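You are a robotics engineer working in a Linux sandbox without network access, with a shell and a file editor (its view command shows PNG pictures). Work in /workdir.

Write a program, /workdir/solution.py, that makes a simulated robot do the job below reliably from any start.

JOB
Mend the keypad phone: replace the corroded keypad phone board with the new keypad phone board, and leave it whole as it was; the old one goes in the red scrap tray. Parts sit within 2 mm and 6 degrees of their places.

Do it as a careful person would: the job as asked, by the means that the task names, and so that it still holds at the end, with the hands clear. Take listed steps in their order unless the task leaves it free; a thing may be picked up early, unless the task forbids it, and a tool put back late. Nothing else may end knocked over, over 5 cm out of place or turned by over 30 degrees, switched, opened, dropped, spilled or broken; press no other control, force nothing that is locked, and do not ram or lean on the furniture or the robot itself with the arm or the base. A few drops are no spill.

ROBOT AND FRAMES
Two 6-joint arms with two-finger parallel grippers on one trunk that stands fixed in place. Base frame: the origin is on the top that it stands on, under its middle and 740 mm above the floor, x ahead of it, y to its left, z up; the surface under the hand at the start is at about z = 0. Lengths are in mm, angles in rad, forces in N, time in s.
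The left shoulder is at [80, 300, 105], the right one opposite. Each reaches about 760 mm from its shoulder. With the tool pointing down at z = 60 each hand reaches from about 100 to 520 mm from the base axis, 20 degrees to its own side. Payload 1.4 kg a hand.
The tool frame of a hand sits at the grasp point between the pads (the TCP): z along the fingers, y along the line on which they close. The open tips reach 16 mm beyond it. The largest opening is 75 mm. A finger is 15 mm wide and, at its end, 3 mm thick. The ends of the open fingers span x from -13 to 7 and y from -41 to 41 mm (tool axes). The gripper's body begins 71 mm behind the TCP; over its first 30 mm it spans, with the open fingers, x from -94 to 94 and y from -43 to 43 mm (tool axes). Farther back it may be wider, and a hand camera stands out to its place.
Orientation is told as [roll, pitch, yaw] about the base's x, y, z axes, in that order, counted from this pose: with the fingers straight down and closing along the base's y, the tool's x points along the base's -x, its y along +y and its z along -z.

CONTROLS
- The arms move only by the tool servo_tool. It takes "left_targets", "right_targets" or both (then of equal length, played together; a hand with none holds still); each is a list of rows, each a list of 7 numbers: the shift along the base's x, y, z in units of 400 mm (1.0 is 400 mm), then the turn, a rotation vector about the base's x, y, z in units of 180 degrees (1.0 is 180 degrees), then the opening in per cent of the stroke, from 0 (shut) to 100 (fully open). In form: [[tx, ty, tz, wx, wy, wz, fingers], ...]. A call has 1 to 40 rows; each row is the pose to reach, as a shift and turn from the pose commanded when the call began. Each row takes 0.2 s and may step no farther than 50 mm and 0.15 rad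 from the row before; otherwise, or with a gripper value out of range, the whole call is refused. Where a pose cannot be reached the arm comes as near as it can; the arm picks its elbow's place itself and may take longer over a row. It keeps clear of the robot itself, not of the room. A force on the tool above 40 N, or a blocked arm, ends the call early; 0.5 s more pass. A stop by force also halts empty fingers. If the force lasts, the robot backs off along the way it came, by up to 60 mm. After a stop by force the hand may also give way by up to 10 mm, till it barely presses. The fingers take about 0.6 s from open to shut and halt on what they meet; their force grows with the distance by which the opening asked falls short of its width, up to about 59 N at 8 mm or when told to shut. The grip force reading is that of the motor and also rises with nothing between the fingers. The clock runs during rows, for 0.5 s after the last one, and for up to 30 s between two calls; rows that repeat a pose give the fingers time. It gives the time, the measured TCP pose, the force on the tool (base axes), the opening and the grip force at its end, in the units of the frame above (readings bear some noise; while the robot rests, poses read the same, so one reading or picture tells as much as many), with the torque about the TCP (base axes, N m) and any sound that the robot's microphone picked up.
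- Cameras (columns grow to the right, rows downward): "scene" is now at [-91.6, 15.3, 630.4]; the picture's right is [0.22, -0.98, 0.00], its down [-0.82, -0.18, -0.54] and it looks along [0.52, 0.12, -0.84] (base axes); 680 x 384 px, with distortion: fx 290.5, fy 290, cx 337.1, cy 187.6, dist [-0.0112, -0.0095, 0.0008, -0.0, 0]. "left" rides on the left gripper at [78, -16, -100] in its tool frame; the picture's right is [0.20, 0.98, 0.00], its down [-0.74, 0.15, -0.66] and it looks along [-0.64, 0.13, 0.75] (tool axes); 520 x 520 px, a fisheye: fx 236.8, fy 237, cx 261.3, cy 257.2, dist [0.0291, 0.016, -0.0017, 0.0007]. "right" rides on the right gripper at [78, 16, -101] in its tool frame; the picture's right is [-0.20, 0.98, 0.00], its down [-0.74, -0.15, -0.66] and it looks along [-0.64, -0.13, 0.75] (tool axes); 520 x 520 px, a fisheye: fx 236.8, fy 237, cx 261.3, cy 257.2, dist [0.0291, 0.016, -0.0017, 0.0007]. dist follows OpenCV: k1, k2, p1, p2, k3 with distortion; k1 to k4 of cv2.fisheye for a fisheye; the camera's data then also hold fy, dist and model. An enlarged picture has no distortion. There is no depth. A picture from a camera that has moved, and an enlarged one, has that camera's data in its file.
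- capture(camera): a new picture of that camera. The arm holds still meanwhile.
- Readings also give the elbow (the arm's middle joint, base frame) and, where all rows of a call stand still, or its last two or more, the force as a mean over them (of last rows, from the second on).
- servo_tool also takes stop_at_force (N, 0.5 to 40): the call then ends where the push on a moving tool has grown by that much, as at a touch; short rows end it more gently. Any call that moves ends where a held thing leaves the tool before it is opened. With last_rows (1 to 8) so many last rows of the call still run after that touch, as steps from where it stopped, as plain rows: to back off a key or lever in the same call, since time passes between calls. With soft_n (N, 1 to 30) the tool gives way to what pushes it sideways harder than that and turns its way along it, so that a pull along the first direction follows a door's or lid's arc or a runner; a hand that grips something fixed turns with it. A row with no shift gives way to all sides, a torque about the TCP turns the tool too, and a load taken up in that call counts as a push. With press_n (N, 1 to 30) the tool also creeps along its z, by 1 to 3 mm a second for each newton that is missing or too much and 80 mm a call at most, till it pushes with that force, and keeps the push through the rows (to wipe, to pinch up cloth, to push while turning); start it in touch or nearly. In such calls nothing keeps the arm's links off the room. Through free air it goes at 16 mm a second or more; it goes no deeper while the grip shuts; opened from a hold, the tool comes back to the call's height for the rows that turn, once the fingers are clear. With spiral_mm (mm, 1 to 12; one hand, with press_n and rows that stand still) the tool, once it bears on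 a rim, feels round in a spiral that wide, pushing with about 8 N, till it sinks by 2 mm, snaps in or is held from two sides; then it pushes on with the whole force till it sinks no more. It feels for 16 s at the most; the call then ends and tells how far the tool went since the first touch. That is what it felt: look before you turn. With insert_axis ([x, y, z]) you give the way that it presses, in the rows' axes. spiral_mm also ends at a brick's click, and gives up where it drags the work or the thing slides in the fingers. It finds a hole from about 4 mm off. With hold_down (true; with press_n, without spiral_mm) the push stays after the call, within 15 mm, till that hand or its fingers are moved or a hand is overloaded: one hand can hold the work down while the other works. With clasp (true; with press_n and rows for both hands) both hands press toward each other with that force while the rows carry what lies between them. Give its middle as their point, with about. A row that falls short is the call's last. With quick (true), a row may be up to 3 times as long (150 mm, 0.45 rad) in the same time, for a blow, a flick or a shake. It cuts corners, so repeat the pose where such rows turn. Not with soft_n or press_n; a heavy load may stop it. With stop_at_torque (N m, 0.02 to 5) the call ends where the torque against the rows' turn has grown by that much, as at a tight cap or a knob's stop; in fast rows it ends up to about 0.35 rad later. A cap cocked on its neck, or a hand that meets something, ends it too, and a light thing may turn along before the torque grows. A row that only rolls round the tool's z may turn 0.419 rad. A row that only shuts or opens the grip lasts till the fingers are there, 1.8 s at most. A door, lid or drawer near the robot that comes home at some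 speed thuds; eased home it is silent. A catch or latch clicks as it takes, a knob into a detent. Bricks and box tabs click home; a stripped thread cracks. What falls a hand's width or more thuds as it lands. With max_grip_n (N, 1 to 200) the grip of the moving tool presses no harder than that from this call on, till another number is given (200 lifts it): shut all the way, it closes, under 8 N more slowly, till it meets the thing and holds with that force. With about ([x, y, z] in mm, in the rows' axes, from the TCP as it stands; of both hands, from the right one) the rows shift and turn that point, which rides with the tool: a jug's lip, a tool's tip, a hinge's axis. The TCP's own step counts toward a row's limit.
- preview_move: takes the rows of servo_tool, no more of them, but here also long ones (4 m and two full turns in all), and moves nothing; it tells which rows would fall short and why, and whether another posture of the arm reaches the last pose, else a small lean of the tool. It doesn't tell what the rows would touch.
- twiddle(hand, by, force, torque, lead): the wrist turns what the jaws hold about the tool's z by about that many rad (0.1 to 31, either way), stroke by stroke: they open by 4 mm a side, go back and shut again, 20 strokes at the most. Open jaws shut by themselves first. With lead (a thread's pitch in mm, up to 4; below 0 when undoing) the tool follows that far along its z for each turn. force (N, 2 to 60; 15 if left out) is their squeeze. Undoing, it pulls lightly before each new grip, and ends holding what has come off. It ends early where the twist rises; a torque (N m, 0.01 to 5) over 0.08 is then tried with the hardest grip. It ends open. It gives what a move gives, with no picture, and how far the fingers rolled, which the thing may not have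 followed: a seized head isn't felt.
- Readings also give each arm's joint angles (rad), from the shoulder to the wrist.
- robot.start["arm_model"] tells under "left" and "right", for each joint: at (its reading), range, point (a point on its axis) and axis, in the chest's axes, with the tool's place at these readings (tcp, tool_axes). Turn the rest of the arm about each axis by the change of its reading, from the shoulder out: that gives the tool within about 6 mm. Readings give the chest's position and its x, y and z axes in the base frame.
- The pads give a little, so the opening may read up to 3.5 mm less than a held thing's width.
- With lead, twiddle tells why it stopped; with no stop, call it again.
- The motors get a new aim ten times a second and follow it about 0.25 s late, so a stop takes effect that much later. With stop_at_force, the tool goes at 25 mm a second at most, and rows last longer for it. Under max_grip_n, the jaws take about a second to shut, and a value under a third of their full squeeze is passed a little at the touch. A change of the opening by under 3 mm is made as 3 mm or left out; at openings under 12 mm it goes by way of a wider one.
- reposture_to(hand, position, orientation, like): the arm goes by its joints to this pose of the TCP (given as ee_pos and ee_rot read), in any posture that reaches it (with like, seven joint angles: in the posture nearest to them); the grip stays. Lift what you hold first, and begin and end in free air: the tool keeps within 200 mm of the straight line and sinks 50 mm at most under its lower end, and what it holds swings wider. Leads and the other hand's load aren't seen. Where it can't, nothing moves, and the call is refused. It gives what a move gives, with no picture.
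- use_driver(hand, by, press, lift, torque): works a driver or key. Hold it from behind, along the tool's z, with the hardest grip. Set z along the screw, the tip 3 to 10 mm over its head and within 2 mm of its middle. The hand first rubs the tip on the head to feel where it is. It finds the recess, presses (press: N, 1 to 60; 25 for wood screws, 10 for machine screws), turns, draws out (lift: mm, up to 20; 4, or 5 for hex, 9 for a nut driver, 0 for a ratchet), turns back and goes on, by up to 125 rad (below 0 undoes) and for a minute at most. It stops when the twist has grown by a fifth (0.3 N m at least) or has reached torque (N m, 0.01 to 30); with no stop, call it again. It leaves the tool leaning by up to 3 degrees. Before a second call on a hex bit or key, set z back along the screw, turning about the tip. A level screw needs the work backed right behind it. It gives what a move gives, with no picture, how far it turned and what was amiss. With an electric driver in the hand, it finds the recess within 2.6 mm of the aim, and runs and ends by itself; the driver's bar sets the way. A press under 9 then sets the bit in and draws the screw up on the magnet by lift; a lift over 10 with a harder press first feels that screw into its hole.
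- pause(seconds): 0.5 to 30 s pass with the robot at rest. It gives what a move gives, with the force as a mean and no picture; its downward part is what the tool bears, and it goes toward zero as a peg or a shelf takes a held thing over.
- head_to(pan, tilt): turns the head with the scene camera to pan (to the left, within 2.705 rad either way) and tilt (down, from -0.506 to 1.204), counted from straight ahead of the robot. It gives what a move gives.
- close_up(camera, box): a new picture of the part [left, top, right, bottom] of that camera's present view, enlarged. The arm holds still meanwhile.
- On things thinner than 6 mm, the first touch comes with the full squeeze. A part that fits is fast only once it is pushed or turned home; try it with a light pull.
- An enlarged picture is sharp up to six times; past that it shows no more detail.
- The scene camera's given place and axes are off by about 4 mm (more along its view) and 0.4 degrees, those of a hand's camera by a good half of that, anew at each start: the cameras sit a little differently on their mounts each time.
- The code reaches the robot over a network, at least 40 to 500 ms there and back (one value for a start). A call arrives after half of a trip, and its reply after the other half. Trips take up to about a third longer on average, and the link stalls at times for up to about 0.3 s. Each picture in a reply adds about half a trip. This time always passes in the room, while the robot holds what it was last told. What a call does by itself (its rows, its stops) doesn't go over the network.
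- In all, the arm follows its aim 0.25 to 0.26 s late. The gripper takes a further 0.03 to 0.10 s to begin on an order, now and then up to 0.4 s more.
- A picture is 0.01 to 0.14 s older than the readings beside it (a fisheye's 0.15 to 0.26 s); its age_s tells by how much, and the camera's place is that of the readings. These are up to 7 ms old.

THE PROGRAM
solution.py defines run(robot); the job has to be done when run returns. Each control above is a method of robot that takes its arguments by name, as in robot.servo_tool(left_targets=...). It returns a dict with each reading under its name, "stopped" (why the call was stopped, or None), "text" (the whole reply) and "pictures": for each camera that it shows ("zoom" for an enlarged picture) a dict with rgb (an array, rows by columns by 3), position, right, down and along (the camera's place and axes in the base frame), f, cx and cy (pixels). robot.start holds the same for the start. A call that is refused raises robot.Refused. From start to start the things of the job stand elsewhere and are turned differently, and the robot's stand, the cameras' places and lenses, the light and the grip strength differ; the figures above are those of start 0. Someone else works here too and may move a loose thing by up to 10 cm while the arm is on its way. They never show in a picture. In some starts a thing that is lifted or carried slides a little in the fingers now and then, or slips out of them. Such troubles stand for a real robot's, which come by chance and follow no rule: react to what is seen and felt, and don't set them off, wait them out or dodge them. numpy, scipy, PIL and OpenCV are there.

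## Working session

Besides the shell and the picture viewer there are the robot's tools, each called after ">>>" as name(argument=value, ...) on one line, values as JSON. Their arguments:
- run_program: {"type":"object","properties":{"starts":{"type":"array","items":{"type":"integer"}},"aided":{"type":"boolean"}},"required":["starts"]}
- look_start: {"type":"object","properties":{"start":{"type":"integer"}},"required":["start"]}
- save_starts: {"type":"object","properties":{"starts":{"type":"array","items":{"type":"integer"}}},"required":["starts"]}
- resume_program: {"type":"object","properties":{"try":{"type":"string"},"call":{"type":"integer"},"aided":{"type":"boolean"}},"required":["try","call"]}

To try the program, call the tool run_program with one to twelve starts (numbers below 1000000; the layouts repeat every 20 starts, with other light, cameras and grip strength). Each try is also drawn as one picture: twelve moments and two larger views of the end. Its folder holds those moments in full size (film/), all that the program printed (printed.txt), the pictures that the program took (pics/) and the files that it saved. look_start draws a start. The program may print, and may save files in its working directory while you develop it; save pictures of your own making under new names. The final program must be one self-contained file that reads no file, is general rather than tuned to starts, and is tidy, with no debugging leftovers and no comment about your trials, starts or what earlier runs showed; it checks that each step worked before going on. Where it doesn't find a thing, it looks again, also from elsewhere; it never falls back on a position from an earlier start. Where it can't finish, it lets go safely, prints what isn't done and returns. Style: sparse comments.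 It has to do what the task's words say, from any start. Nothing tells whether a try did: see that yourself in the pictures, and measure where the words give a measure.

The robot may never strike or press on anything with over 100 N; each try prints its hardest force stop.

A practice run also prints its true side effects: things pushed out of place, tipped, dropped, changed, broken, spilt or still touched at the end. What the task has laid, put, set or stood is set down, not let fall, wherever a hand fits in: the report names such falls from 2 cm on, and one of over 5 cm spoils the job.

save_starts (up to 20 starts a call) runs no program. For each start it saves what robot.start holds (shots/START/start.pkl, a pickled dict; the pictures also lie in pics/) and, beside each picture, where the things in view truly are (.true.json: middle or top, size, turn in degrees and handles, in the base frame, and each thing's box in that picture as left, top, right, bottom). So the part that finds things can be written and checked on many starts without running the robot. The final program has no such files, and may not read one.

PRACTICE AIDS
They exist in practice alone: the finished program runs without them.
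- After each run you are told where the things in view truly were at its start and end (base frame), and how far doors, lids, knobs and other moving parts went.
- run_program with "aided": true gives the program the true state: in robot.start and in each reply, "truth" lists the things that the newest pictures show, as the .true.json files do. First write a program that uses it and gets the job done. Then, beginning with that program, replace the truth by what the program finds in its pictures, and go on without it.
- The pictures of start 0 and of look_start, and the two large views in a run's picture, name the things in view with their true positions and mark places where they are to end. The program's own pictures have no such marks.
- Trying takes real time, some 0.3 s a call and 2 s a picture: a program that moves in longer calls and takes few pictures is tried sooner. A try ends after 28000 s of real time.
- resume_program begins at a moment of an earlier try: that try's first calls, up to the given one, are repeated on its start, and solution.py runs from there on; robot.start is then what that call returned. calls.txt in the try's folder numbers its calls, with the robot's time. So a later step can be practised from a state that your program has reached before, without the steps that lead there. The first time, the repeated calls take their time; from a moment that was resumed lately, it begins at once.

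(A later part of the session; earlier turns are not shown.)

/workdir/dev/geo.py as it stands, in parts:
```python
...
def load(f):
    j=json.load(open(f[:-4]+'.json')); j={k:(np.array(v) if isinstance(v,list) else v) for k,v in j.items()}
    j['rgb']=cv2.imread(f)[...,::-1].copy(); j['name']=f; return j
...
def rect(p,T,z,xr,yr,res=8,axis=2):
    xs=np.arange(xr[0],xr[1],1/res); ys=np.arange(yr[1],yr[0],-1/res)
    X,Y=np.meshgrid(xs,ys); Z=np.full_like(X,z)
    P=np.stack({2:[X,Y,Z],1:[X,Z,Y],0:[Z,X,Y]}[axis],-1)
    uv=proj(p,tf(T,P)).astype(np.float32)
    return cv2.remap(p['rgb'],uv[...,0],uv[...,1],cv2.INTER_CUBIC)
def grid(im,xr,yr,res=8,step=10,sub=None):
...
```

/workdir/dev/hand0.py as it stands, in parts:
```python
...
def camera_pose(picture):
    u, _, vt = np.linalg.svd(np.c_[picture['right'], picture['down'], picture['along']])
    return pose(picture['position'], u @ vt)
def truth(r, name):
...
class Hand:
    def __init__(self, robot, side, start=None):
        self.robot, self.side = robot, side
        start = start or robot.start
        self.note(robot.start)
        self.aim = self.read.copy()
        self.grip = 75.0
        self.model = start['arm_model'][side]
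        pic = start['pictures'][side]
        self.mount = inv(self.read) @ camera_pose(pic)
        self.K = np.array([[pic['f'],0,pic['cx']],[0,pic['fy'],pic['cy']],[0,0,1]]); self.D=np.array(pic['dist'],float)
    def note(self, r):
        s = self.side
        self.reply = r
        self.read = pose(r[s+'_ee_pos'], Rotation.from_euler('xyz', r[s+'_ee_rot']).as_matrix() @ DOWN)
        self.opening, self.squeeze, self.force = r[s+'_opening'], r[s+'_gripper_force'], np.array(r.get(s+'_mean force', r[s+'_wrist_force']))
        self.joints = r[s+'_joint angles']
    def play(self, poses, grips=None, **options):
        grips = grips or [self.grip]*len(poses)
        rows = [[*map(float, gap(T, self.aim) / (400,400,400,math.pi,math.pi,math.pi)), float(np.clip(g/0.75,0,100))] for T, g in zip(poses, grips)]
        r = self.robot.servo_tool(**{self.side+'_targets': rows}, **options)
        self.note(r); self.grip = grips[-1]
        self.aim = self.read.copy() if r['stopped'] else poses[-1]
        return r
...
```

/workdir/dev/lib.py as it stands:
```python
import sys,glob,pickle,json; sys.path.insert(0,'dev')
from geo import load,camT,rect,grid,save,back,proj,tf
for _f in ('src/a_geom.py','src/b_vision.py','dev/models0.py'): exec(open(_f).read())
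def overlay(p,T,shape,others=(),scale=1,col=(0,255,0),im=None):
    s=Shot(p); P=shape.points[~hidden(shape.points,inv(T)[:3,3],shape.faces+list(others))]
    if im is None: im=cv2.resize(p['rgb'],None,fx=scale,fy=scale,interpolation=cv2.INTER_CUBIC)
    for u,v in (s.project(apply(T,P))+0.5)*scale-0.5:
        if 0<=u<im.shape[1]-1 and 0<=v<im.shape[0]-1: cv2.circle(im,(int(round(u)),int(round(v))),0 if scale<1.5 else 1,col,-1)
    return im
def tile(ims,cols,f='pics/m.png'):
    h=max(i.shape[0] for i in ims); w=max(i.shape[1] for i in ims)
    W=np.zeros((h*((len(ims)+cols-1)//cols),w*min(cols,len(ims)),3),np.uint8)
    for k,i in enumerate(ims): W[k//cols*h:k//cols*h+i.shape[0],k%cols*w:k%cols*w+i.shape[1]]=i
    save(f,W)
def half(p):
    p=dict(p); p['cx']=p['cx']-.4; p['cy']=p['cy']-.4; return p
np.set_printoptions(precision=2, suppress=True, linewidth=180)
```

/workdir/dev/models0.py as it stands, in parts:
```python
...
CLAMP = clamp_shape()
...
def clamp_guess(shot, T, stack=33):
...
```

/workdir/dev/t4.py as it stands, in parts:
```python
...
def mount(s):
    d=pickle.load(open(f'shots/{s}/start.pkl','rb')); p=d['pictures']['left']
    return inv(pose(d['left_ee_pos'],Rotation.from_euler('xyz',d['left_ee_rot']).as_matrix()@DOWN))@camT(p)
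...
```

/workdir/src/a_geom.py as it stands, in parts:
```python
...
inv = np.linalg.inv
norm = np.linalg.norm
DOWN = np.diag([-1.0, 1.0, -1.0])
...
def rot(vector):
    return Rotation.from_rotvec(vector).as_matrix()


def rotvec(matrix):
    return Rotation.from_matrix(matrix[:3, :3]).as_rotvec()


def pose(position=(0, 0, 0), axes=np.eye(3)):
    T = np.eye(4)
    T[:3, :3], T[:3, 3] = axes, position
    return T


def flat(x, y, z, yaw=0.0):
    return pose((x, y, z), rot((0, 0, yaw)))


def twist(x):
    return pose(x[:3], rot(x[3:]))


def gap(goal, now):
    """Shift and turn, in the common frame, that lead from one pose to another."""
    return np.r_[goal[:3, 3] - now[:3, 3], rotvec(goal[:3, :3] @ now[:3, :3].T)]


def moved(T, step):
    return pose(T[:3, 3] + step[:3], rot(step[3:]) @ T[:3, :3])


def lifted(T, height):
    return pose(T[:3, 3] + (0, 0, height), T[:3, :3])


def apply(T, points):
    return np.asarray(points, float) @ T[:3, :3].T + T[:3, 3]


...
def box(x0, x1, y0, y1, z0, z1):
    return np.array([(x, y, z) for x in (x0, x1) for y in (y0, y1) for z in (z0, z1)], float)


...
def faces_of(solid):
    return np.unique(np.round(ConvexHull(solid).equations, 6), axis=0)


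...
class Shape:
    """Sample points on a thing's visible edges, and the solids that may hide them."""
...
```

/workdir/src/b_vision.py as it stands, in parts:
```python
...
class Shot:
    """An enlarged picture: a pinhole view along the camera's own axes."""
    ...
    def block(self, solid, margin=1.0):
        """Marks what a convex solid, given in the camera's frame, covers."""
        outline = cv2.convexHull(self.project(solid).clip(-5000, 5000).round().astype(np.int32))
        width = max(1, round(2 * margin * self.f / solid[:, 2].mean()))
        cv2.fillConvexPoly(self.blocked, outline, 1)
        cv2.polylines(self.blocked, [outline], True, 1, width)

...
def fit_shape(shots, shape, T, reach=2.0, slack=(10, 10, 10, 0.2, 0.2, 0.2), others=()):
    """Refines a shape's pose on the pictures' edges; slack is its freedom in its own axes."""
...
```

```bash
cd /workdir && cat > dev/t7.py <<'E'
exec(open('dev/lib.py').read())
import time
logs={s:pickle.load(open(f'runs/008_start{s}/log.pkl','rb')) for s in (9,0,3,4,16)}
par,Ts=pickle.load(open('dev/fing2.pkl','rb'))
stack=[faces_of(box(-53.8,53.8,-23.3,23.3,18,32.9))]
def finger(op,sg):
    h=op/2
    return np.array([(x,sg*(h+y),z) for x,y,z in [(5.5,0,14.4),(-5.5,0,14.4),(5.5,3,14.4),(-5.5,3,14.4),(6,0,-40),(-55,0,-40),(9,22,-40),(-55,22,-40)]])
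ims=[]; good={}
rng=np.random.default_rng(0)
for s,log in logs.items():
    Tt=Ts[s]@pose((0,0,1.66))
    for k,e in enumerate(log):
        if e[0]=='fingers': continue
        sh=Shot(e[1])
        for sg in (-1,1): sh.block(apply(Tt,finger(e[4],sg)))
        t=time.time(); best=None; n=0
        for j in range(12):
            U=e[2]@twist(rng.normal(size=6)*(1.5,1.5,3,.03,.03,.01)*(j>0))
            f=fit_shape([sh],CLAMP,U,3,others=stack); f=fit_shape([sh],CLAMP,f.T,1.6,others=stack)
            n+=f.share>.85
            if best is None or f.count>best.count: best=f
        X=inv(best.T)@Tt
        print(s,e[0],round(best.share,2),best.count,n,'tip',apply(X,(0,0,16)),np.degrees(rotvec(X[:3,:3]@DOWN)),round((time.time()-t)/12,2))
        good[s,k]=(best.T,Tt)
        if s in(3,16) and e[0] in ('first','45','touch20'):
            im=overlay(e[1],best.T,CLAMP,stack); im[sh.blocked>0,0]=120; ims.append(im)
pickle.dump(good,open('dev/good8.pkl','wb'))
tile(ims,3)
E
python3 dev/t7.py
```

```text
9 first 0.97 667 7 tip [-7.99 -5.99 68.71] [-3.8  -2.06 -1.92] 0.03
9 45 0.92 561 9 tip [-0.9  -1.1  44.75] [-0.38  0.01 -0.19] 0.03
9 28 0.98 575 11 tip [-1.03 -1.15 28.91] [-0.18  0.05 -0.43] 0.03
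9 28 0.99 576 9 tip [-0.45 -2.83 28.07] [-0.25 -0.07 -0.47] 0.03
9 28 0.98 573 11 tip [-0.3  -2.36 28.36] [-0.15  0.06 -0.12] 0.03
9 touch6 0.99 567 11 tip [-0.1  -2.54 18.06] [-0.41 -0.23 -0.13] 0.03
9 touch20 0.99 563 11 tip [-0.11 -2.51 18.17] [-0.6  -0.43 -0.13] 0.03
9 up 0.92 560 11 tip [ 0.97 -4.06 46.24] [ 0.02  0.33 -0.19] 0.03
0 first 0.96 636 11 tip [-2.53  0.   70.06] [ 1.92 -1.75 -0.87] 0.03
0 45 0.99 620 11 tip [-4.    0.18 47.35] [-0.    0.06 -0.48] 0.03
0 28 0.99 586 11 tip [-4.93  0.17 29.4 ] [-0.09  0.24 -0.26] 0.03
0 28 1.0 589 11 tip [-4.    0.52 29.09] [ 0.05  0.09 -0.32] 0.03
0 28 0.99 594 12 tip [-3.83  0.96 29.95] [-0.08  0.18 -0.18] 0.03
0 touch6 0.99 575 9 tip [-3.55  0.85 17.83] [-0.16 -0.05 -0.14] 0.03
0 touch20 0.99 574 11 tip [-3.55  0.89 17.87] [-0.19 -0.39 -0.14] 0.03
0 up 0.99 620 12 tip [-4.3   1.22 46.38] [ 0.22  0.6  -0.25] 0.03
3 first 0.92 571 4 tip [ 1.68  2.43 69.13] [ 1.91 -1.32  0.16] 0.03
3 45 0.91 577 9 tip [-7.46 -1.67 47.01] [-0.22  3.48 -0.18] 0.03
3 28 0.92 535 8 tip [-8.79 -1.5  29.62] [ 0.11  2.73 -0.09] 0.03
3 28 0.93 553 10 tip [-8.2   0.07 31.49] [ 0.13 -0.04  0.15] 0.03
3 28 0.93 552 12 tip [-8.69  0.74 29.12] [0.27 0.12 0.05] 0.03
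3 touch6 0.94 538 9 tip [-7.29 -1.17 19.11] [-0.28 -0.32  0.15] 0.03
3 touch20 0.94 539 7 tip [-7.51 -0.9  18.07] [-0.27 -0.31  0.16] 0.03
3 up 0.92 575 9 tip [-8.3   0.   48.68] [ 0.1  -0.01  0.12] 0.03
4 first 0.58 336 0 tip [ 3.74  9.91 69.97] [ 4.29 -2.6  -2.32] 0.03
4 45 0.92 558 10 tip [-3.26 -2.29 39.94] [1.46 1.53 0.55] 0.03
4 28 0.97 565 9 tip [-3.78 -2.   27.2 ] [ 0.68  1.66 -0.03] 0.03
4 28 0.94 555 10 tip [-2.7  0.  28.8] [-0.29  0.06  0.19] 0.03
4 28 0.93 548 11 tip [-4.17 -0.38 29.48] [-0.37  0.2  -0.2 ] 0.03
4 touch6 0.96 550 11 tip [-3.54 -1.75 17.99] [-0.45  0.12 -0.23] 0.03
4 touch20 0.97 556 9 tip [-3.54 -1.72 18.03] [-0.58  0.1  -0.22] 0.03
4 up 0.93 587 9 tip [-4.75  2.68 45.98] [-0.09  0.36 -0.22] 0.03
16 first 0.92 639 12 tip [  4.19 -11.31  70.06] [ 3.05 -5.43  5.43] 0.03
16 45 0.95 578 10 tip [-4.54 -1.32 46.1 ] [ 1.04  0.17 -0.17] 0.03
16 28 0.95 558 11 tip [-4.93 -2.   31.87] [ 0.03 -0.38  0.2 ] 0.03
16 28 0.96 561 10 tip [-3.27 -1.76 30.41] [ 0.27 -0.16  0.11] 0.03
16 28 0.96 566 11 tip [-2.38 -1.41 31.16] [ 0.24 -0.2   0.2 ] 0.03
16 touch6 0.97 558 10 tip [-2.18 -1.44 19.31] [ 0.21 -0.54  0.21] 0.03
16 touch20 0.96 550 10 tip [-2.71 -1.39 17.96] [ 0.2  -0.64  0.2 ] 0.03
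16 up 0.95 624 3 tip [ 1.16 -1.74 51.8 ] [ 0.28 -0.44  0.16] 0.03
```

```bash
cd /workdir && cat >> src/b_vision.py <<'E'


def search_shape(shots, shape, T, doubt, tries=40, enough=0.85, **options):
    """Fits from many starting poses, scattered by doubt (mm, rad), and keeps the best."""
    random, best, centre = np.random.default_rng(0), None, T
    for k in range(tries):
        start = centre @ twist(random.normal(size=6) * doubt * min(1.0, k / 4))
        fit = fit_shape(shots, shape, start, 3.0 if k % 3 else 1.6, **options)
        fit = fit_shape(shots, shape, fit.T, 1.2, **options)
        if best is None or fit.count > best.count:
            best = fit
        if k >= 7 and best.share >= enough:
            break
        centre = best.T if k % 2 else T
    return best
E
cat > src/c_hand.py <<'E'


# ---------------------------------------------------------------- the arm

TIP = 16.0


def camera_pose(picture):
    u, _, vt = np.linalg.svd(np.c_[picture['right'], picture['down'], picture['along']])
    return pose(picture['position'], u @ vt)


def finger_outline(opening):
    edges = []
    for side in (-1, 1):
        for a, b in (((4.5, 0, 14.34), (-4.5, 0, 14.34)), ((-6.83, 0, 12.84), (-18.08, 0, 0.34)),
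                     ((5.46, 3.01, 12.84), (5.65, 5.09, 0.34)), ((5.46, 0.2, 14.34), (5.46, 2.2, 14.34))):
            edges.append([(x, side * (opening / 2 - 0.22 + y), z) for x, y, z in (a, b)])
    return Shape(edges, spacing=0.5)


def finger_solids(opening):
    corners = np.array([(x, y, 14.4) for x in (5.5, -5.5) for y in (-0.2, 2.8)] +
                       [(x, y, -40) for x in (8, -55) for y in (-0.2, 20)])
    return [(corners + (0, opening / 2, 0)) * (1, side, 1) for side in (-1, 1)]


class Hand:
    """One arm: read is where its motors say the tool is, aim is where it was last sent."""

    def __init__(self, robot, side):
        self.robot, self.side = robot, side
        self.note(robot.start)
        self.aim, self.grip = self.read.copy(), 75.0
        self.model = robot.start['arm_model'][side]
        picture = robot.start['pictures'][side]
        self.mount = inv(self.read) @ camera_pose(picture)
        self.lens = (np.array([[picture['f'], 0, picture['cx']], [0, picture['fy'], picture['cy']], [0, 0, 1]]),
                     np.array(picture['dist'], float))

    def note(self, reply):
        def value(name):
            return reply.get(f'{self.side}_{name}')
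        self.read = pose(value('ee_pos'), Rotation.from_euler('xyz', value('ee_rot')).as_matrix() @ DOWN)
        self.opening, self.squeeze = value('opening'), value('gripper_force')
        self.force = np.array(value('mean force') or value('wrist_force'))
        self.joints, self.stopped = value('joint angles'), reply.get('stopped')

    def play(self, poses, grips=None, **options):
        grips = grips or [self.grip] * len(poses)
        for first in range(0, len(poses), 40):
            part = list(zip(poses, grips))[first:first + 40]
            rows = [[*map(float, gap(T, self.aim) / np.repeat([400, math.pi], 3)),
                     float(np.clip(grip / 0.75, 0, 100))] for T, grip in part]
            self.note(self.robot.servo_tool(**{self.side + '_targets': rows}, **options))
            self.aim, self.grip = part[-1]
            if self.stopped:
                self.aim = self.read.copy()
                break

    def path(self, goal, pace=25.0, start=None):
        start = self.aim if start is None else start
        step = gap(goal, start)
        n = max(1, math.ceil(norm(step[:3]) / pace), math.ceil(norm(step[3:]) / 0.1))
        return [moved(start, step * (k + 1) / n) for k in range(n)]

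    def go(self, goal, pace=25.0, rest=1, **options):
        self.play(self.path(goal, pace) + [goal] * rest, **options)

    def jaws(self, opening, rest=3, **options):
        self.play([self.aim] * rest, [opening] * rest, **options)

    def jacobian(self):
        T, hinges = np.eye(4), []
        for axis, point, at, now in zip(*(self.model[k] for k in ('axis', 'point', 'at')), self.joints):
            if norm(axis) > 0:
                axis = np.array(axis) / norm(axis)
                hinges.append((T[:3, :3] @ axis, apply(T, point)))
                R = rot(axis * (now - at))
                T = T @ pose(point - R @ point, R)
        tcp = apply(T, self.model['tcp'])
        return np.array([np.r_[np.cross(axis, tcp - point), axis] for axis, point in hinges]).T

    def shake(self, goal, size=1.0, n=14):
        """A fading swing of all joints, which takes the friction out of where they stop."""
        swing = self.jacobian() @ np.array([7, 8, 8, 10, 10, 10]) * 1e-3 * size
        return [moved(goal, swing * (1 - k / n) * (-1) ** k) for k in range(n)] + [goal]

    def settle(self, goal, within=0.5, tries=5):
        """Brings the reading to the goal, making up for sag and friction."""
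        sag = self.sag
        for k in range(tries):
            aim = moved(goal, sag)
            self.play(self.path(aim)[:-1] + self.shake(aim))
            miss = gap(goal, self.read)
            sag = self.sag = sag + miss * (0.9 if k == 0 else 0.5)
            if max(abs(miss) * (1, 1, 1, 80, 80, 80)) < within:
                break
        return k + 1, miss

    def in_camera(self, T):
        return inv(self.read @ self.mount) @ T

    def shoot(self, points):
        """An enlarged picture of these points, given in the camera's frame."""
        uv = points[:, :2] / points[:, 2:]
        middle, half = (uv.max(0) + uv.min(0)) / 2, np.ptp(uv, axis=0).max() / 2

        def excess(b):
            c = cv2.fisheye.undistortPoints(np.array([[b[:2], b[2:], b[[0, 3]], b[[2, 1]]]]), *self.lens)[0]
            return np.r_[c.min(0) - middle + half, c.max(0) - middle - half]

        at = cv2.fisheye.distortPoints(middle[None, None], *self.lens)[0, 0]
        window = least_squares(excess, np.r_[at - 10, at + 10]).x.clip(0, 519)
        self.picture = self.robot.close_up(camera=self.side, box=window.tolist())['pictures']['zoom']
        shot = Shot(self.picture)
        for finger in finger_solids(self.opening):
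            shot.block(apply(inv(self.mount), finger))
        return shot

    def calibrate(self):
        """Finds the camera's true place on the gripper from the open fingers' outline."""
        shot = self.shoot(apply(inv(self.mount), box(-12, 12, -48, 48, -4, 18)))
        shot.blocked[:] = 0
        fit = search_shape([shot], finger_outline(self.opening), inv(self.mount), (3, 2, 3, 0, 0, 0),
                           tries=80, enough=0.93, slack=(5, 5, 5, 0.002, 0.002, 0.002))
        if fit.share > 0.85:
            self.mount = inv(fit.T)
        return fit
E
sed -i 's/        self.model = robot.start/        self.sag = np.zeros(6)\n        self.model = robot.start/' src/c_hand.py
cat > dev/dbg.py <<'E'


np.set_printoptions(precision=2, suppress=True, linewidth=180)
import pickle
def truth(r, name):
    for x in r['truth']:
        if x['name'] == name: return x
def tpose(r,name,z=0):
    c=truth(r,name); return flat(c['centre'][0],c['centre'][1],z,math.radians(c['yaw']+90))
def deg(g): return np.r_[g[:3],np.degrees(g[3:])]
E
cat > dev/t8.py <<'E'
exec(open('dev/lib.py').read()); exec(open('src/c_hand.py').read())
import time
logs={s:pickle.load(open(f'runs/008_start{s}/log.pkl','rb')) for s in (9,0,3,4,16)}
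for s,log in logs.items():
    for e in log:
        if e[0]=='fingers' and e[2]>60:
            t=time.time()
            f=search_shape([Shot(e[1])], finger_outline(e[2]), inv(e[3]), (3, 2, 3, 0, 0, 0), tries=80, enough=0.93, slack=(5, 5, 5, 0.002, 0.002, 0.002))
            print(s,round(f.share,2),inv(f.T)[:3,3],apply(e[3]@f.T,(0,0,16)),np.degrees(rotvec(e[3]@f.T)),f.spread,round(time.time()-t,2))
E
python3 dev/t8.py; cat runs/008_start0/calls.txt | head -5; ls runs/008_start0; cat shots/0/pics/000_scene.true.json | head -80
```

```text
9 0.98 [  80.37  -14.38 -100.02] [-2.63 -2.7  15.48] [-0.09 -0.03  0.14] [0.04 0.04 0.06 0.   0.   0.  ] 0.11
9 0.99 [ 80.46 -14.68 -99.96] [-2.71 -2.68 15.46] [ 0.05 -0.03  0.14] [0.04 0.04 0.06 0.   0.   0.  ] 0.1
0 0.98 [ 76.39 -16.48 -99.43] [ 0.8   0.87 14.72] [-0.17 -0.02  0.16] [0.04 0.04 0.06 0.   0.   0.  ] 0.09
0 0.98 [ 76.57 -16.87 -99.18] [ 0.72  0.86 14.6 ] [0.05 0.02 0.12] [0.04 0.04 0.06 0.   0.   0.  ] 0.09
3 0.99 [ 73.32 -15.17 -96.87] [ 5.58 -0.76 12.52] [-0.04 -0.07 -0.07] [0.03 0.04 0.06 0.   0.   0.  ] 0.09
3 0.99 [ 73.41 -15.42 -96.84] [ 5.54 -0.72 12.55] [ 0.05 -0.05 -0.05] [0.03 0.04 0.06 0.   0.   0.  ] 0.09
4 0.98 [ 77.69 -16.19 -99.2 ] [ 0.21 -0.4  14.76] [ 0.08  0.03 -0.06] [0.04 0.04 0.06 0.   0.   0.  ] 0.09
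4 0.98 [ 77.78 -16.6  -99.05] [ 0.15 -0.38 14.69] [ 0.26  0.05 -0.03] [0.04 0.04 0.06 0.   0.   0.  ] 0.09
16 0.99 [ 77.57 -14.37 -97.73] [-0.62 -1.22 12.75] [-0.09 -0.06 -0.05] [0.03 0.04 0.06 0.   0.   0.  ] 0.09
16 0.99 [ 77.49 -14.55 -97.86] [-0.62 -1.18 12.84] [-0.05 -0.1  -0.02] [0.03 0.04 0.06 0.   0.   0.  ] 0.09
1 0.1 s close_up
2 3.1 s servo_tool
3 3.2 s close_up
4 7.0 s servo_tool
5 10.7 s servo_tool
calls.txt
film
film.png
log.pkl
pics
printed.txt
solution.py
{"time_s": 0.0, "things": [{"name": "phone clamp", "centre": [302.0, 92.0, 18.0], "size": [100.0, 150.0, 27.0], "yaw": -109.0, "tilt": 0, "foot_top_z": [4.0, 31.0], "box": [309, 157, 371, 217]}, {"name": "new keypad phone board", "centre": [332.0, 281.0, 15.0], "size": [43.0, 100.0, 4.0], "yaw": -89.0, "tilt": 0, "foot_top_z": [13.0, 17.0], "box": [259, 147, 287, 179]}, {"name": "blue front shell", "centre": [302.0, 92.0, 22.0], "size": [47.0, 108.0, 7.0], "yaw": -109.0, "tilt": 0, "foot_top_z": [18.0, 25.0]}, {"name": "black middle frame", "centre": [302.0, 92.0, 26.0], "size": [47.0, 108.0, 7.0], "yaw": -109.0, "tilt": 0, "foot_top_z": [22.0, 30.0], "box": [321, 171, 359, 202]}, {"name": "blue battery cover", "centre": [302.0, 92.0, 31.0], "size": [47.0, 108.0, 4.0], "yaw": -109.0, "tilt": 0, "foot_top_z": [30.0, 33.0], "box": [321, 162, 359, 201]}, {"name": "red scrap tray inside", "top": [338.0, -159.0, 8.0], "size": [80.0, 130.0], "yaw": -89.0}, {"name": "red scrap tray", "centre": [338.0, -159.0, 14.0], "size": [90.0, 140.0, 20.0], "yaw": -89.0, "tilt": 0, "foot_top_z": [4.0, 24.0], "box": [421, 165, 461, 219]}, {"name": "water damage lesson board", "centre": [354.0, 111.0, 7.0], "size": [900.0, 330.0, 13.0], "yaw": -89.0, "tilt": 0, "foot_top_z": [0.0, 13.0], "box": [152, 108, 520, 262]}, {"name":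 "leaflet", "centre": [640.0, 186.0, 133.0], "size": [420.0, 193.0, 265.0], "yaw": -89.0, "tilt": 0, "foot_top_z": [0.0, 265.0], "box": [259, -9, 420, 127]}]}
```

```bash
cd /workdir && cat > dev/common.py <<'E'
class Exp:
    def __init__(s, robot):
        s.robot=robot; s.L=L=Hand(robot,'left'); s.log=[]
        f=L.calibrate(); print('cal',round(f.share,2),L.mount[:3,3])
        s.seen=tpose(robot.start,'phone clamp'); s.top=32.9; s.first=True
    def G(s,z,x=0,y=0): return pose((x,y,z+16),DOWN)
    def keep(s,tag,T=None):
        L=s.L; s.log.append(dict(tag=tag,pic=L.picture,T=T,force=L.force,opening=L.opening,read=L.read,mount=L.mount,aim=L.aim,squeeze=L.squeeze))
        pickle.dump(s.log,open('log.pkl','wb'))
    def look(s,tag,quiet=False,extra=()):
        L=s.L; T=L.in_camera(s.seen); sh=L.shoot(apply(T,box(-75,75,-50,50,18,31)))
        if s.first: T=clamp_guess(sh,T)
        others=[faces_of(box(-53.8,53.8,-23.3,23.3,18,s.top))]+[faces_of(apply(inv(s.seen)@L.read,b)) for b in extra]
        f=search_shape([sh],CLAMP,T,(3,3,5,.05,.05,.02) if s.first else (1.5,1.5,2,.02,.02,.01),tries=120,others=others); s.first=False
        s.seen=L.read@L.mount@f.T; new=inv(s.seen)@L.read
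        if not quiet: print(tag,round(f.share,2),'tip',apply(new,(0,0,16)),'ang',np.degrees(rotvec(new[:3,:3]@DOWN)),'f',L.force,'aim-read',(L.aim-L.read)[:3,3],'op',L.opening,L.squeeze,L.stopped or '')
        s.keep(tag,f.T); return f
    def detail(s,tag,xs=(-30,30),T=None,r=32,z=27):
        L=s.L; T=L.in_camera(s.seen if T is None else T)
        for x in xs:
            L.shoot(apply(T,box(x-r,x+r,-27,27,z-3,z+3))); s.keep(tag+'_d',T)
    def views(s,tag,xs=(-30,30)):
        L=s.L; L.jaws(75)
        for k,(P,rv) in enumerate([((0,0,70),(0,0,0)),((55,0,85),(0,-.45,0)),((10,20,70),(0,0,.9)),((10,-20,70),(0,0,-.9))]):
            L.go(s.seen@pose(P,rot(rv)@DOWN),rest=2); s.first=True; s.look(tag+str(k),True); s.detail(tag+str(k),xs)
        L.go(s.seen@s.G(50)); s.first=True; s.look('back',True)
    def grasp(s,z,x,opening,force=25):
        L=s.L; L.grip=opening
        L.settle(s.seen@s.G(s.top+5,x)); s.look('hover',True)
        L.settle(s.seen@s.G(s.top+3,x)); s.look('hover')
        L.settle(s.seen@s.G(z,x)); s.look('down')
        L.jaws(0,rest=8,max_grip_n=force); s.look('shut')
    def lift(s,hs=(4,10,20),extra=()):
        L=s.L; a=L.aim.copy()
        for h in hs:
            L.go(lifted(a,h),pace=2,rest=3); s.look('lift%d'%h,extra=extra)
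    def aside(s,x,y,opening,tag):
        L=s.L; err=s.seen@inv(tpose(s.robot.start,'phone clamp'))
        L.go(lifted(L.aim,20)); A=err@flat(x,y,0,0)
        L.go(A@s.G(60)); L.shoot(apply(inv(L.mount),box(-75,60,-30,30,10,16))); s.keep(tag+'_held')
        L.go(A@s.G(20)); L.go(A@s.G(-12),pace=3,stop_at_force=5); print('set',apply(inv(A)@L.read,(0,0,16)),L.force,L.stopped)
        L.shoot(apply(inv(L.mount),box(-75,60,-30,30,10,16))); s.keep(tag+'_set')
        L.jaws(opening); L.go(lifted(L.aim,30),pace=8); L.jaws(75)
        L.shoot(apply(inv(L.mount),box(-75,60,-30,30,40,46))); s.keep(tag+'_lying')
E
cat > dev/e7.py <<'E'
def run(robot):
    E=Exp(robot); L=E.L
    L.go(E.seen@E.G(70)); E.look('first')
    E.grasp(28.6,-18,54)
    cover=[box(-72,36,-24,24,11,15)]
    E.lift((4,10,20,30),cover)
    E.aside(300,-40,56,'cover')
    L.go(E.seen@E.G(60)); E.top=29.6
    E.views('open')
E
cat > dev/mk.sh <<'E'
cat src/a_geom.py src/b_vision.py src/c_hand.py dev/models0.py dev/dbg.py dev/common.py dev/$1.py > solution.py
E
sh dev/mk.sh e7
```

```text
(no output)
```

>>> run_program(starts=[0], aided=true)

```text
start 0: the program ran to its end; ended at 96 s after 58 calls; force stops 0; side effects: none; picture: runs/009_start0/film.png
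truly, at the start (base frame, mm): phone clamp middle [302.0, 92.0, 18.0], turned -109.0 degrees; new keypad phone board middle [332.0, 281.0, 15.0], turned -89.0 degrees; blue front shell middle [302.0, 92.0, 22.0], turned -109.0 degrees; black middle frame middle [302.0, 92.0, 26.0], turned -109.0 degrees; blue battery cover middle [302.0, 92.0, 31.0], turned -109.0 degrees; red scrap tray inside top [338.0, -159.0, 8.0], turned -89.0 degrees; red scrap tray middle [338.0, -159.0, 14.0], turned -89.0 degrees; water damage lesson board middle [354.0, 111.0, 7.0], turned -89.0 degrees; leaflet middle [640.0, 186.0, 133.0], turned -89.0 degrees
truly, at the end (base frame, mm): phone clamp middle [302.0, 92.0, 18.0], turned -109.0 degrees; new keypad phone board middle [332.0, 281.0, 15.0], turned -89.0 degrees; keypad phone battery middle [285.0, 97.0, 29.0], turned -109.0 degrees; blue front shell middle [302.0, 92.0, 22.0], turned -109.0 degrees; black middle frame middle [302.0, 92.0, 26.0], turned -109.0 degrees; blue battery cover middle [319.0, -42.0, 6.0], turned -90.0 degrees; red scrap tray inside top [338.0, -159.0, 8.0], turned -89.0 degrees; water damage lesson board middle [354.0, 111.0, 7.0], turned -89.0 degrees; red scrap tray middle [338.0, -159.0, 14.0], turned -89.0 degrees; leaflet middle [640.0, 186.0, 133.0], turned -89.0 degrees
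cal 0.98 [ 76.39 -16.48 -99.43]
first 0.98 tip [ 0.1   0.81 69.75] ang [ 2.08 -1.77 -0.48] f [-0.9  0.3 -0.4] aim-read [ 1.1 -1.5  0. ] op 74.9 0.0 
hover 0.99 tip [-18.66   0.01  35.9 ] ang [-0.04  0.04 -0.  ] f [ 1.5 -0.3 -0.6] aim-read [ 1.39  0.06 -0.02] op 54.0 0.1 
down 0.99 tip [-18.57  -0.57  28.54] ang [-0.07  0.08  0.04] f [ 0.   0.4 -0.6] aim-read [ 0.36 -0.44  0.14] op 54.0 0.0 
shut 0.99 tip [-18.64  -0.18  28.52] ang [ 0.03  0.09 -0.04] f [-0.42  0.61  0.07] aim-read [ 0.36 -0.64  0.24] op 46.4 22.7 
lift4 0.99 tip [-18.63  -0.18  28.56] ang [ 0.04  0.09 -0.04] f [-0.82  1.19 -4.19] aim-read [ 0.86 -0.94  3.94] op 46.4 22.4 
lift10 0.99 tip [-18.63  -0.17  28.6 ] ang [ 0.05  0.1  -0.05] f [-1.75  1.81 -8.45] aim-read [ 1.46 -1.24  9.44] op 46.4 22.2 
lift20 1.0 tip [-19.33   0.07  46.34] ang [ 0.22  0.59 -0.07] f [-0.46  0.58 -0.78] aim-read [ 0.96 -1.34  2.14] op 46.4 23.0 
lift30 1.0 tip [-18.74  -0.16  55.18] ang [ 0.25  0.68 -0.07] f [ 0.19  0.42 -1.02] aim-read [ 0.56 -0.74  3.64] op 46.4 22.4 
set [0.97 1.55 5.3 ] [ 1.4 -0.4 -0.1] stopped in row 10 (left hand): the force on the tool changed by as much as was asked; the commanded pose now lies on the row's line, as far along as the tool got
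```

```bash
cd /workdir && cat > dev/show.py <<'E'
exec(open('dev/lib.py').read())
log=pickle.load(open(sys.argv[1]+'/log.pkl','rb'))
cols=int(sys.argv[2]); sc=float(sys.argv[3]); sel=sys.argv[4:]
if not sel: print([(k,e['tag']) for k,e in enumerate(log)]); sys.exit()
ims=[]
for k,e in enumerate(log):
    if str(k) in sel or any(e['tag']==s or (s.endswith('*') and e['tag'].startswith(s[:-1])) for s in sel):
        im=cv2.resize(e['pic']['rgb'],None,fx=sc,fy=sc,interpolation=cv2.INTER_AREA if sc<1 else cv2.INTER_CUBIC); cv2.putText(im,f"{k} {e['tag']}",(4,14),0,.5,(255,255,0),1); ims.append(im)
tile(ims,cols)
E
python3 dev/show.py runs/009_start0 4 1; python3 dev/show.py runs/009_start0 4 0.9 shut lift10 lift20 lift30 'cover*' open0 open0_d open1 open1_d | tail -1
```

```text
[(0, 'first'), (1, 'hover'), (2, 'hover'), (3, 'down'), (4, 'shut'), (5, 'lift4'), (6, 'lift10'), (7, 'lift20'), (8, 'lift30'), (9, 'cover_held'), (10, 'cover_set'), (11, 'cover_lying'), (12, 'open0'), (13, 'open0_d'), (14, 'open0_d'), (15, 'open1'), (16, 'open1_d'), (17, 'open1_d'), (18, 'open2'), (19, 'open2_d'), (20, 'open2_d'), (21, 'open3'), (22, 'open3_d'), (23, 'open3_d'), (24, 'back')]
```

View /workdir/pics/m.png

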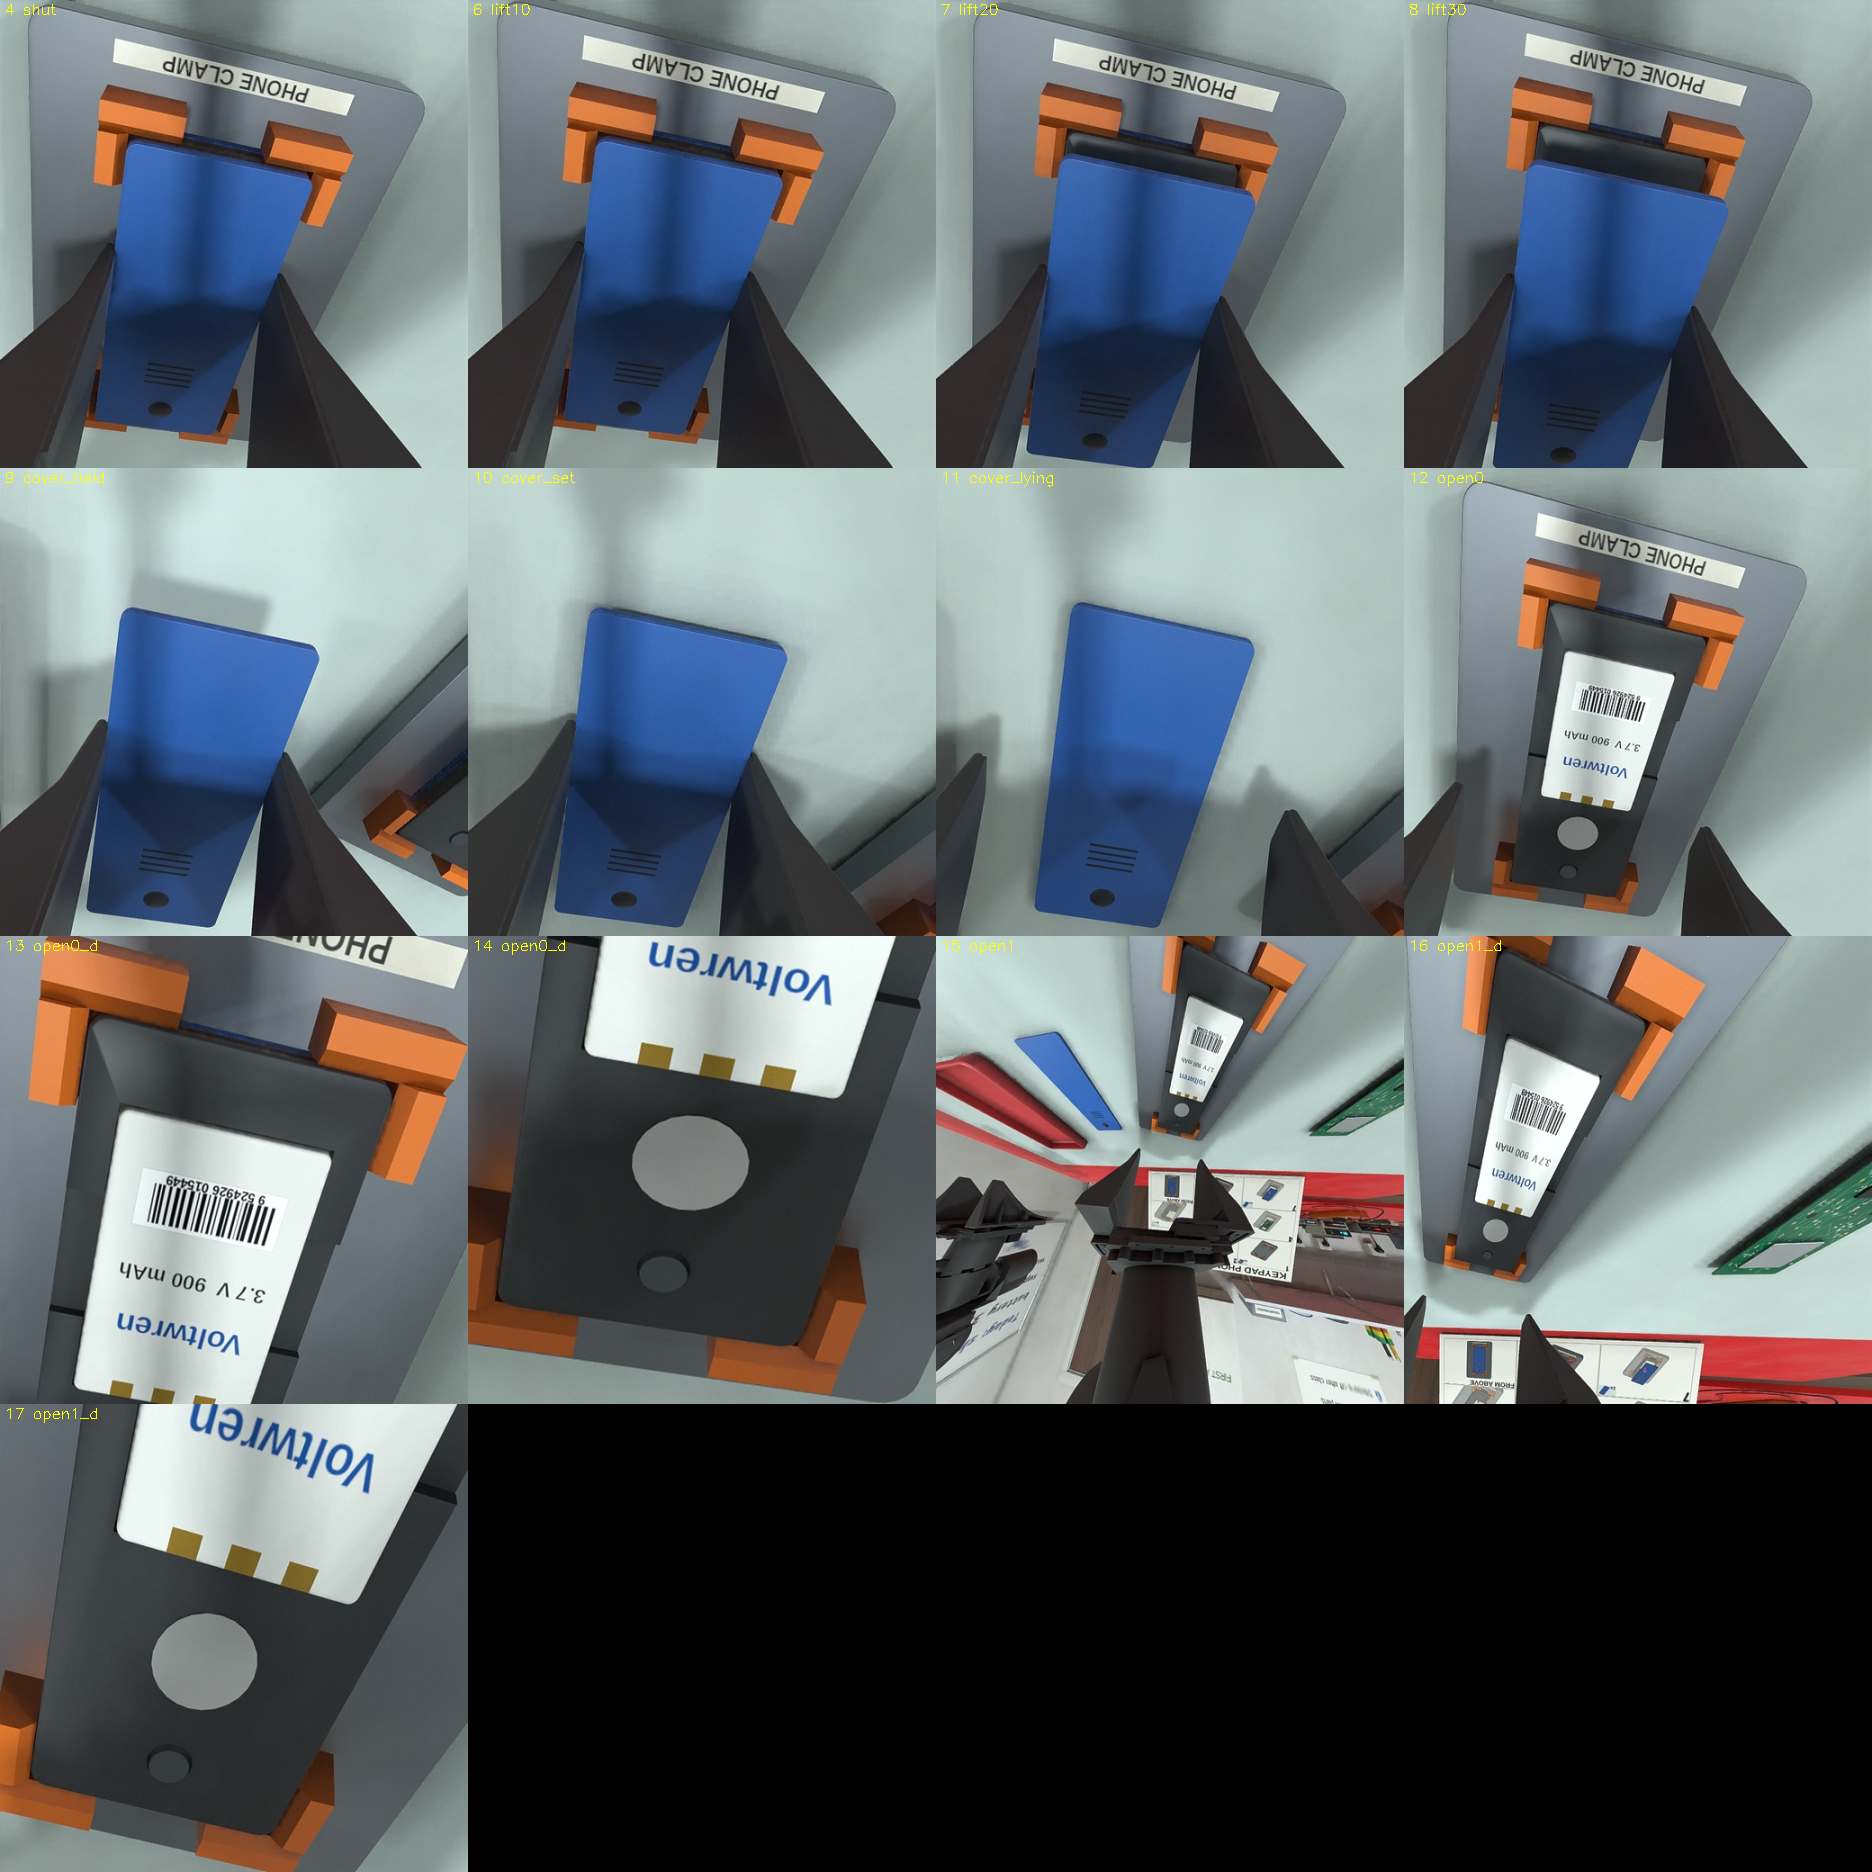

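```bash
cd /workdir && cat > dev/t9.py <<'E'
exec(open('dev/lib.py').read())
log=pickle.load(open('runs/009_start0/log.pkl','rb'))
ims=[]
for k in (12,13,18,19,21,22):
    e=log[k]; p=half(e['pic']); xr,yr=(-62,62),(-32,32)
    im=rect(p,e['T'],29.6,xr,yr,7); im=(255*(im/255.)**0.7).astype(np.uint8)
    ims.append(grid(im,xr,yr,7))
tile(ims,2)
E
python3 dev/t9.py
```

```text
(no output)
```

View /workdir/pics/m.png

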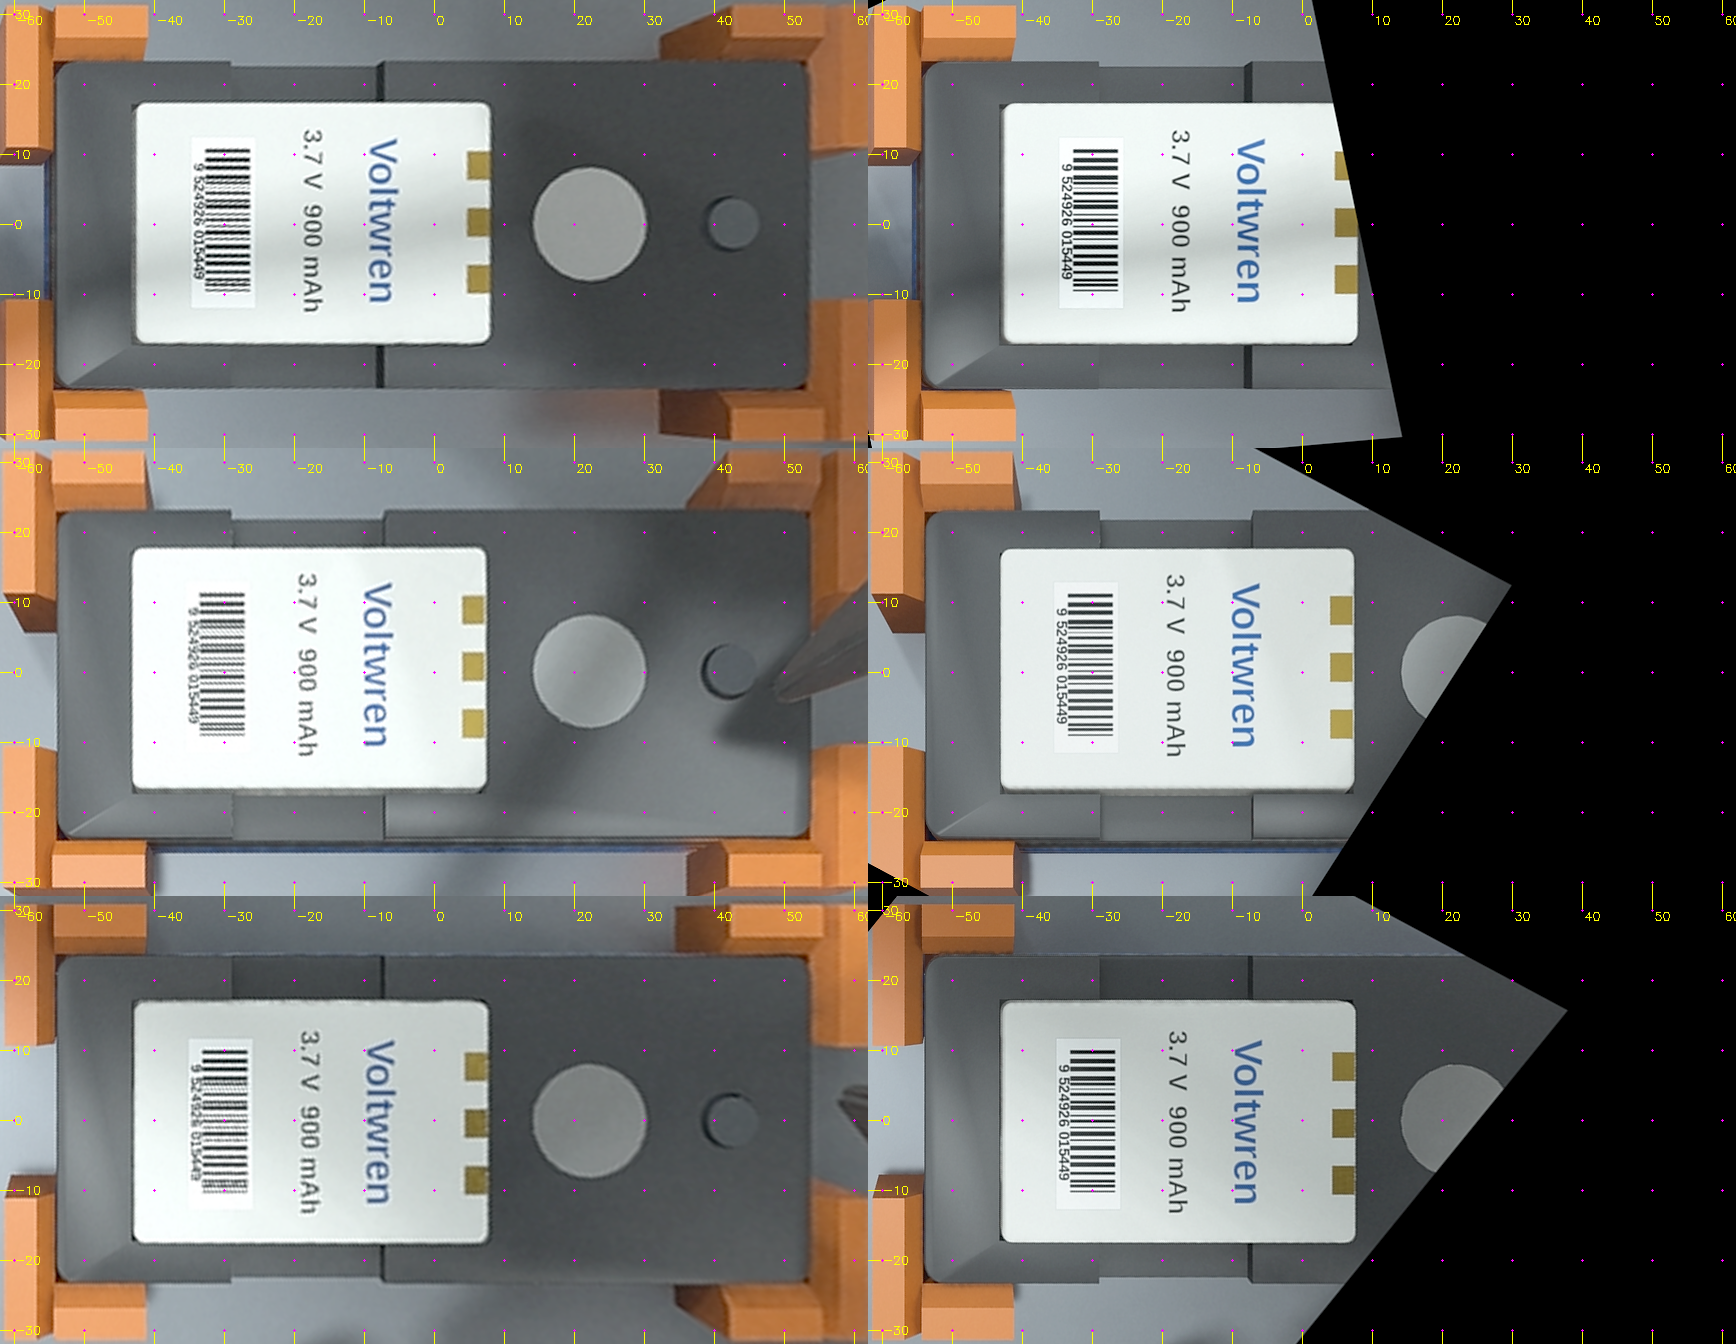

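```bash
cd /workdir && python3 - <<'E'
import re
s=open('dev/common.py').read()
s=s.replace("((55,0,85),(0,-.45,0))","((-10,0,60),(0,.45,0))")
s=s.replace("def lift(s,hs=(4,10,20),extra=()):\n        L=s.L; a=L.aim.copy()\n        for h in hs:\n            L.go(lifted(a,h),pace=2,rest=3); s.look('lift%d'%h,extra=extra)",
"""def lift(s,hs=(4,10,20),extra=()):
        L=s.L; a=L.aim.copy(); z=L.read[2,3]; o=[]
        for h in range(2,46,2):
            L.go(lifted(a,h),pace=2,rest=2); o.append((h,round(float(L.read[2,3]-z),1),round(float(L.force[2]),1)))
            if L.read[2,3]-z>6: break
        print(o); s.look('lifted',extra=extra)""")
open('dev/common.py','w').write(s)
E
cat > dev/e7.py <<'E'
def run(robot):
    E=Exp(robot); L=E.L
    L.go(E.seen@E.G(70)); E.look('first',True)
    E.grasp(28.6,-18,54)
    E.lift(extra=[box(-72,36,-24,24,11,15)])
    E.aside(300,-40,56,'cover')
    L.go(E.seen@E.G(60)); E.top=31; E.first=True; E.look('back',True)
    E.grasp(27.8,-19,41)
    E.lift(extra=[box(-26,26,-17,17,12,16)])
    E.aside(330,210,42,'battery')
    L.go(E.seen@E.G(60)); E.top=29.6
    E.views('nobat')
    E.grasp(24,0,54)
    E.lift(extra=[box(-54,54,-24,24,10,18)])
    E.aside(330,380,56,'frame')
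    L.go(lifted(L.aim,30)); L.go(E.seen@E.G(60)); E.top=24
    E.views('board')
E
sh dev/mk.sh e7
```

```text
(no output)
```

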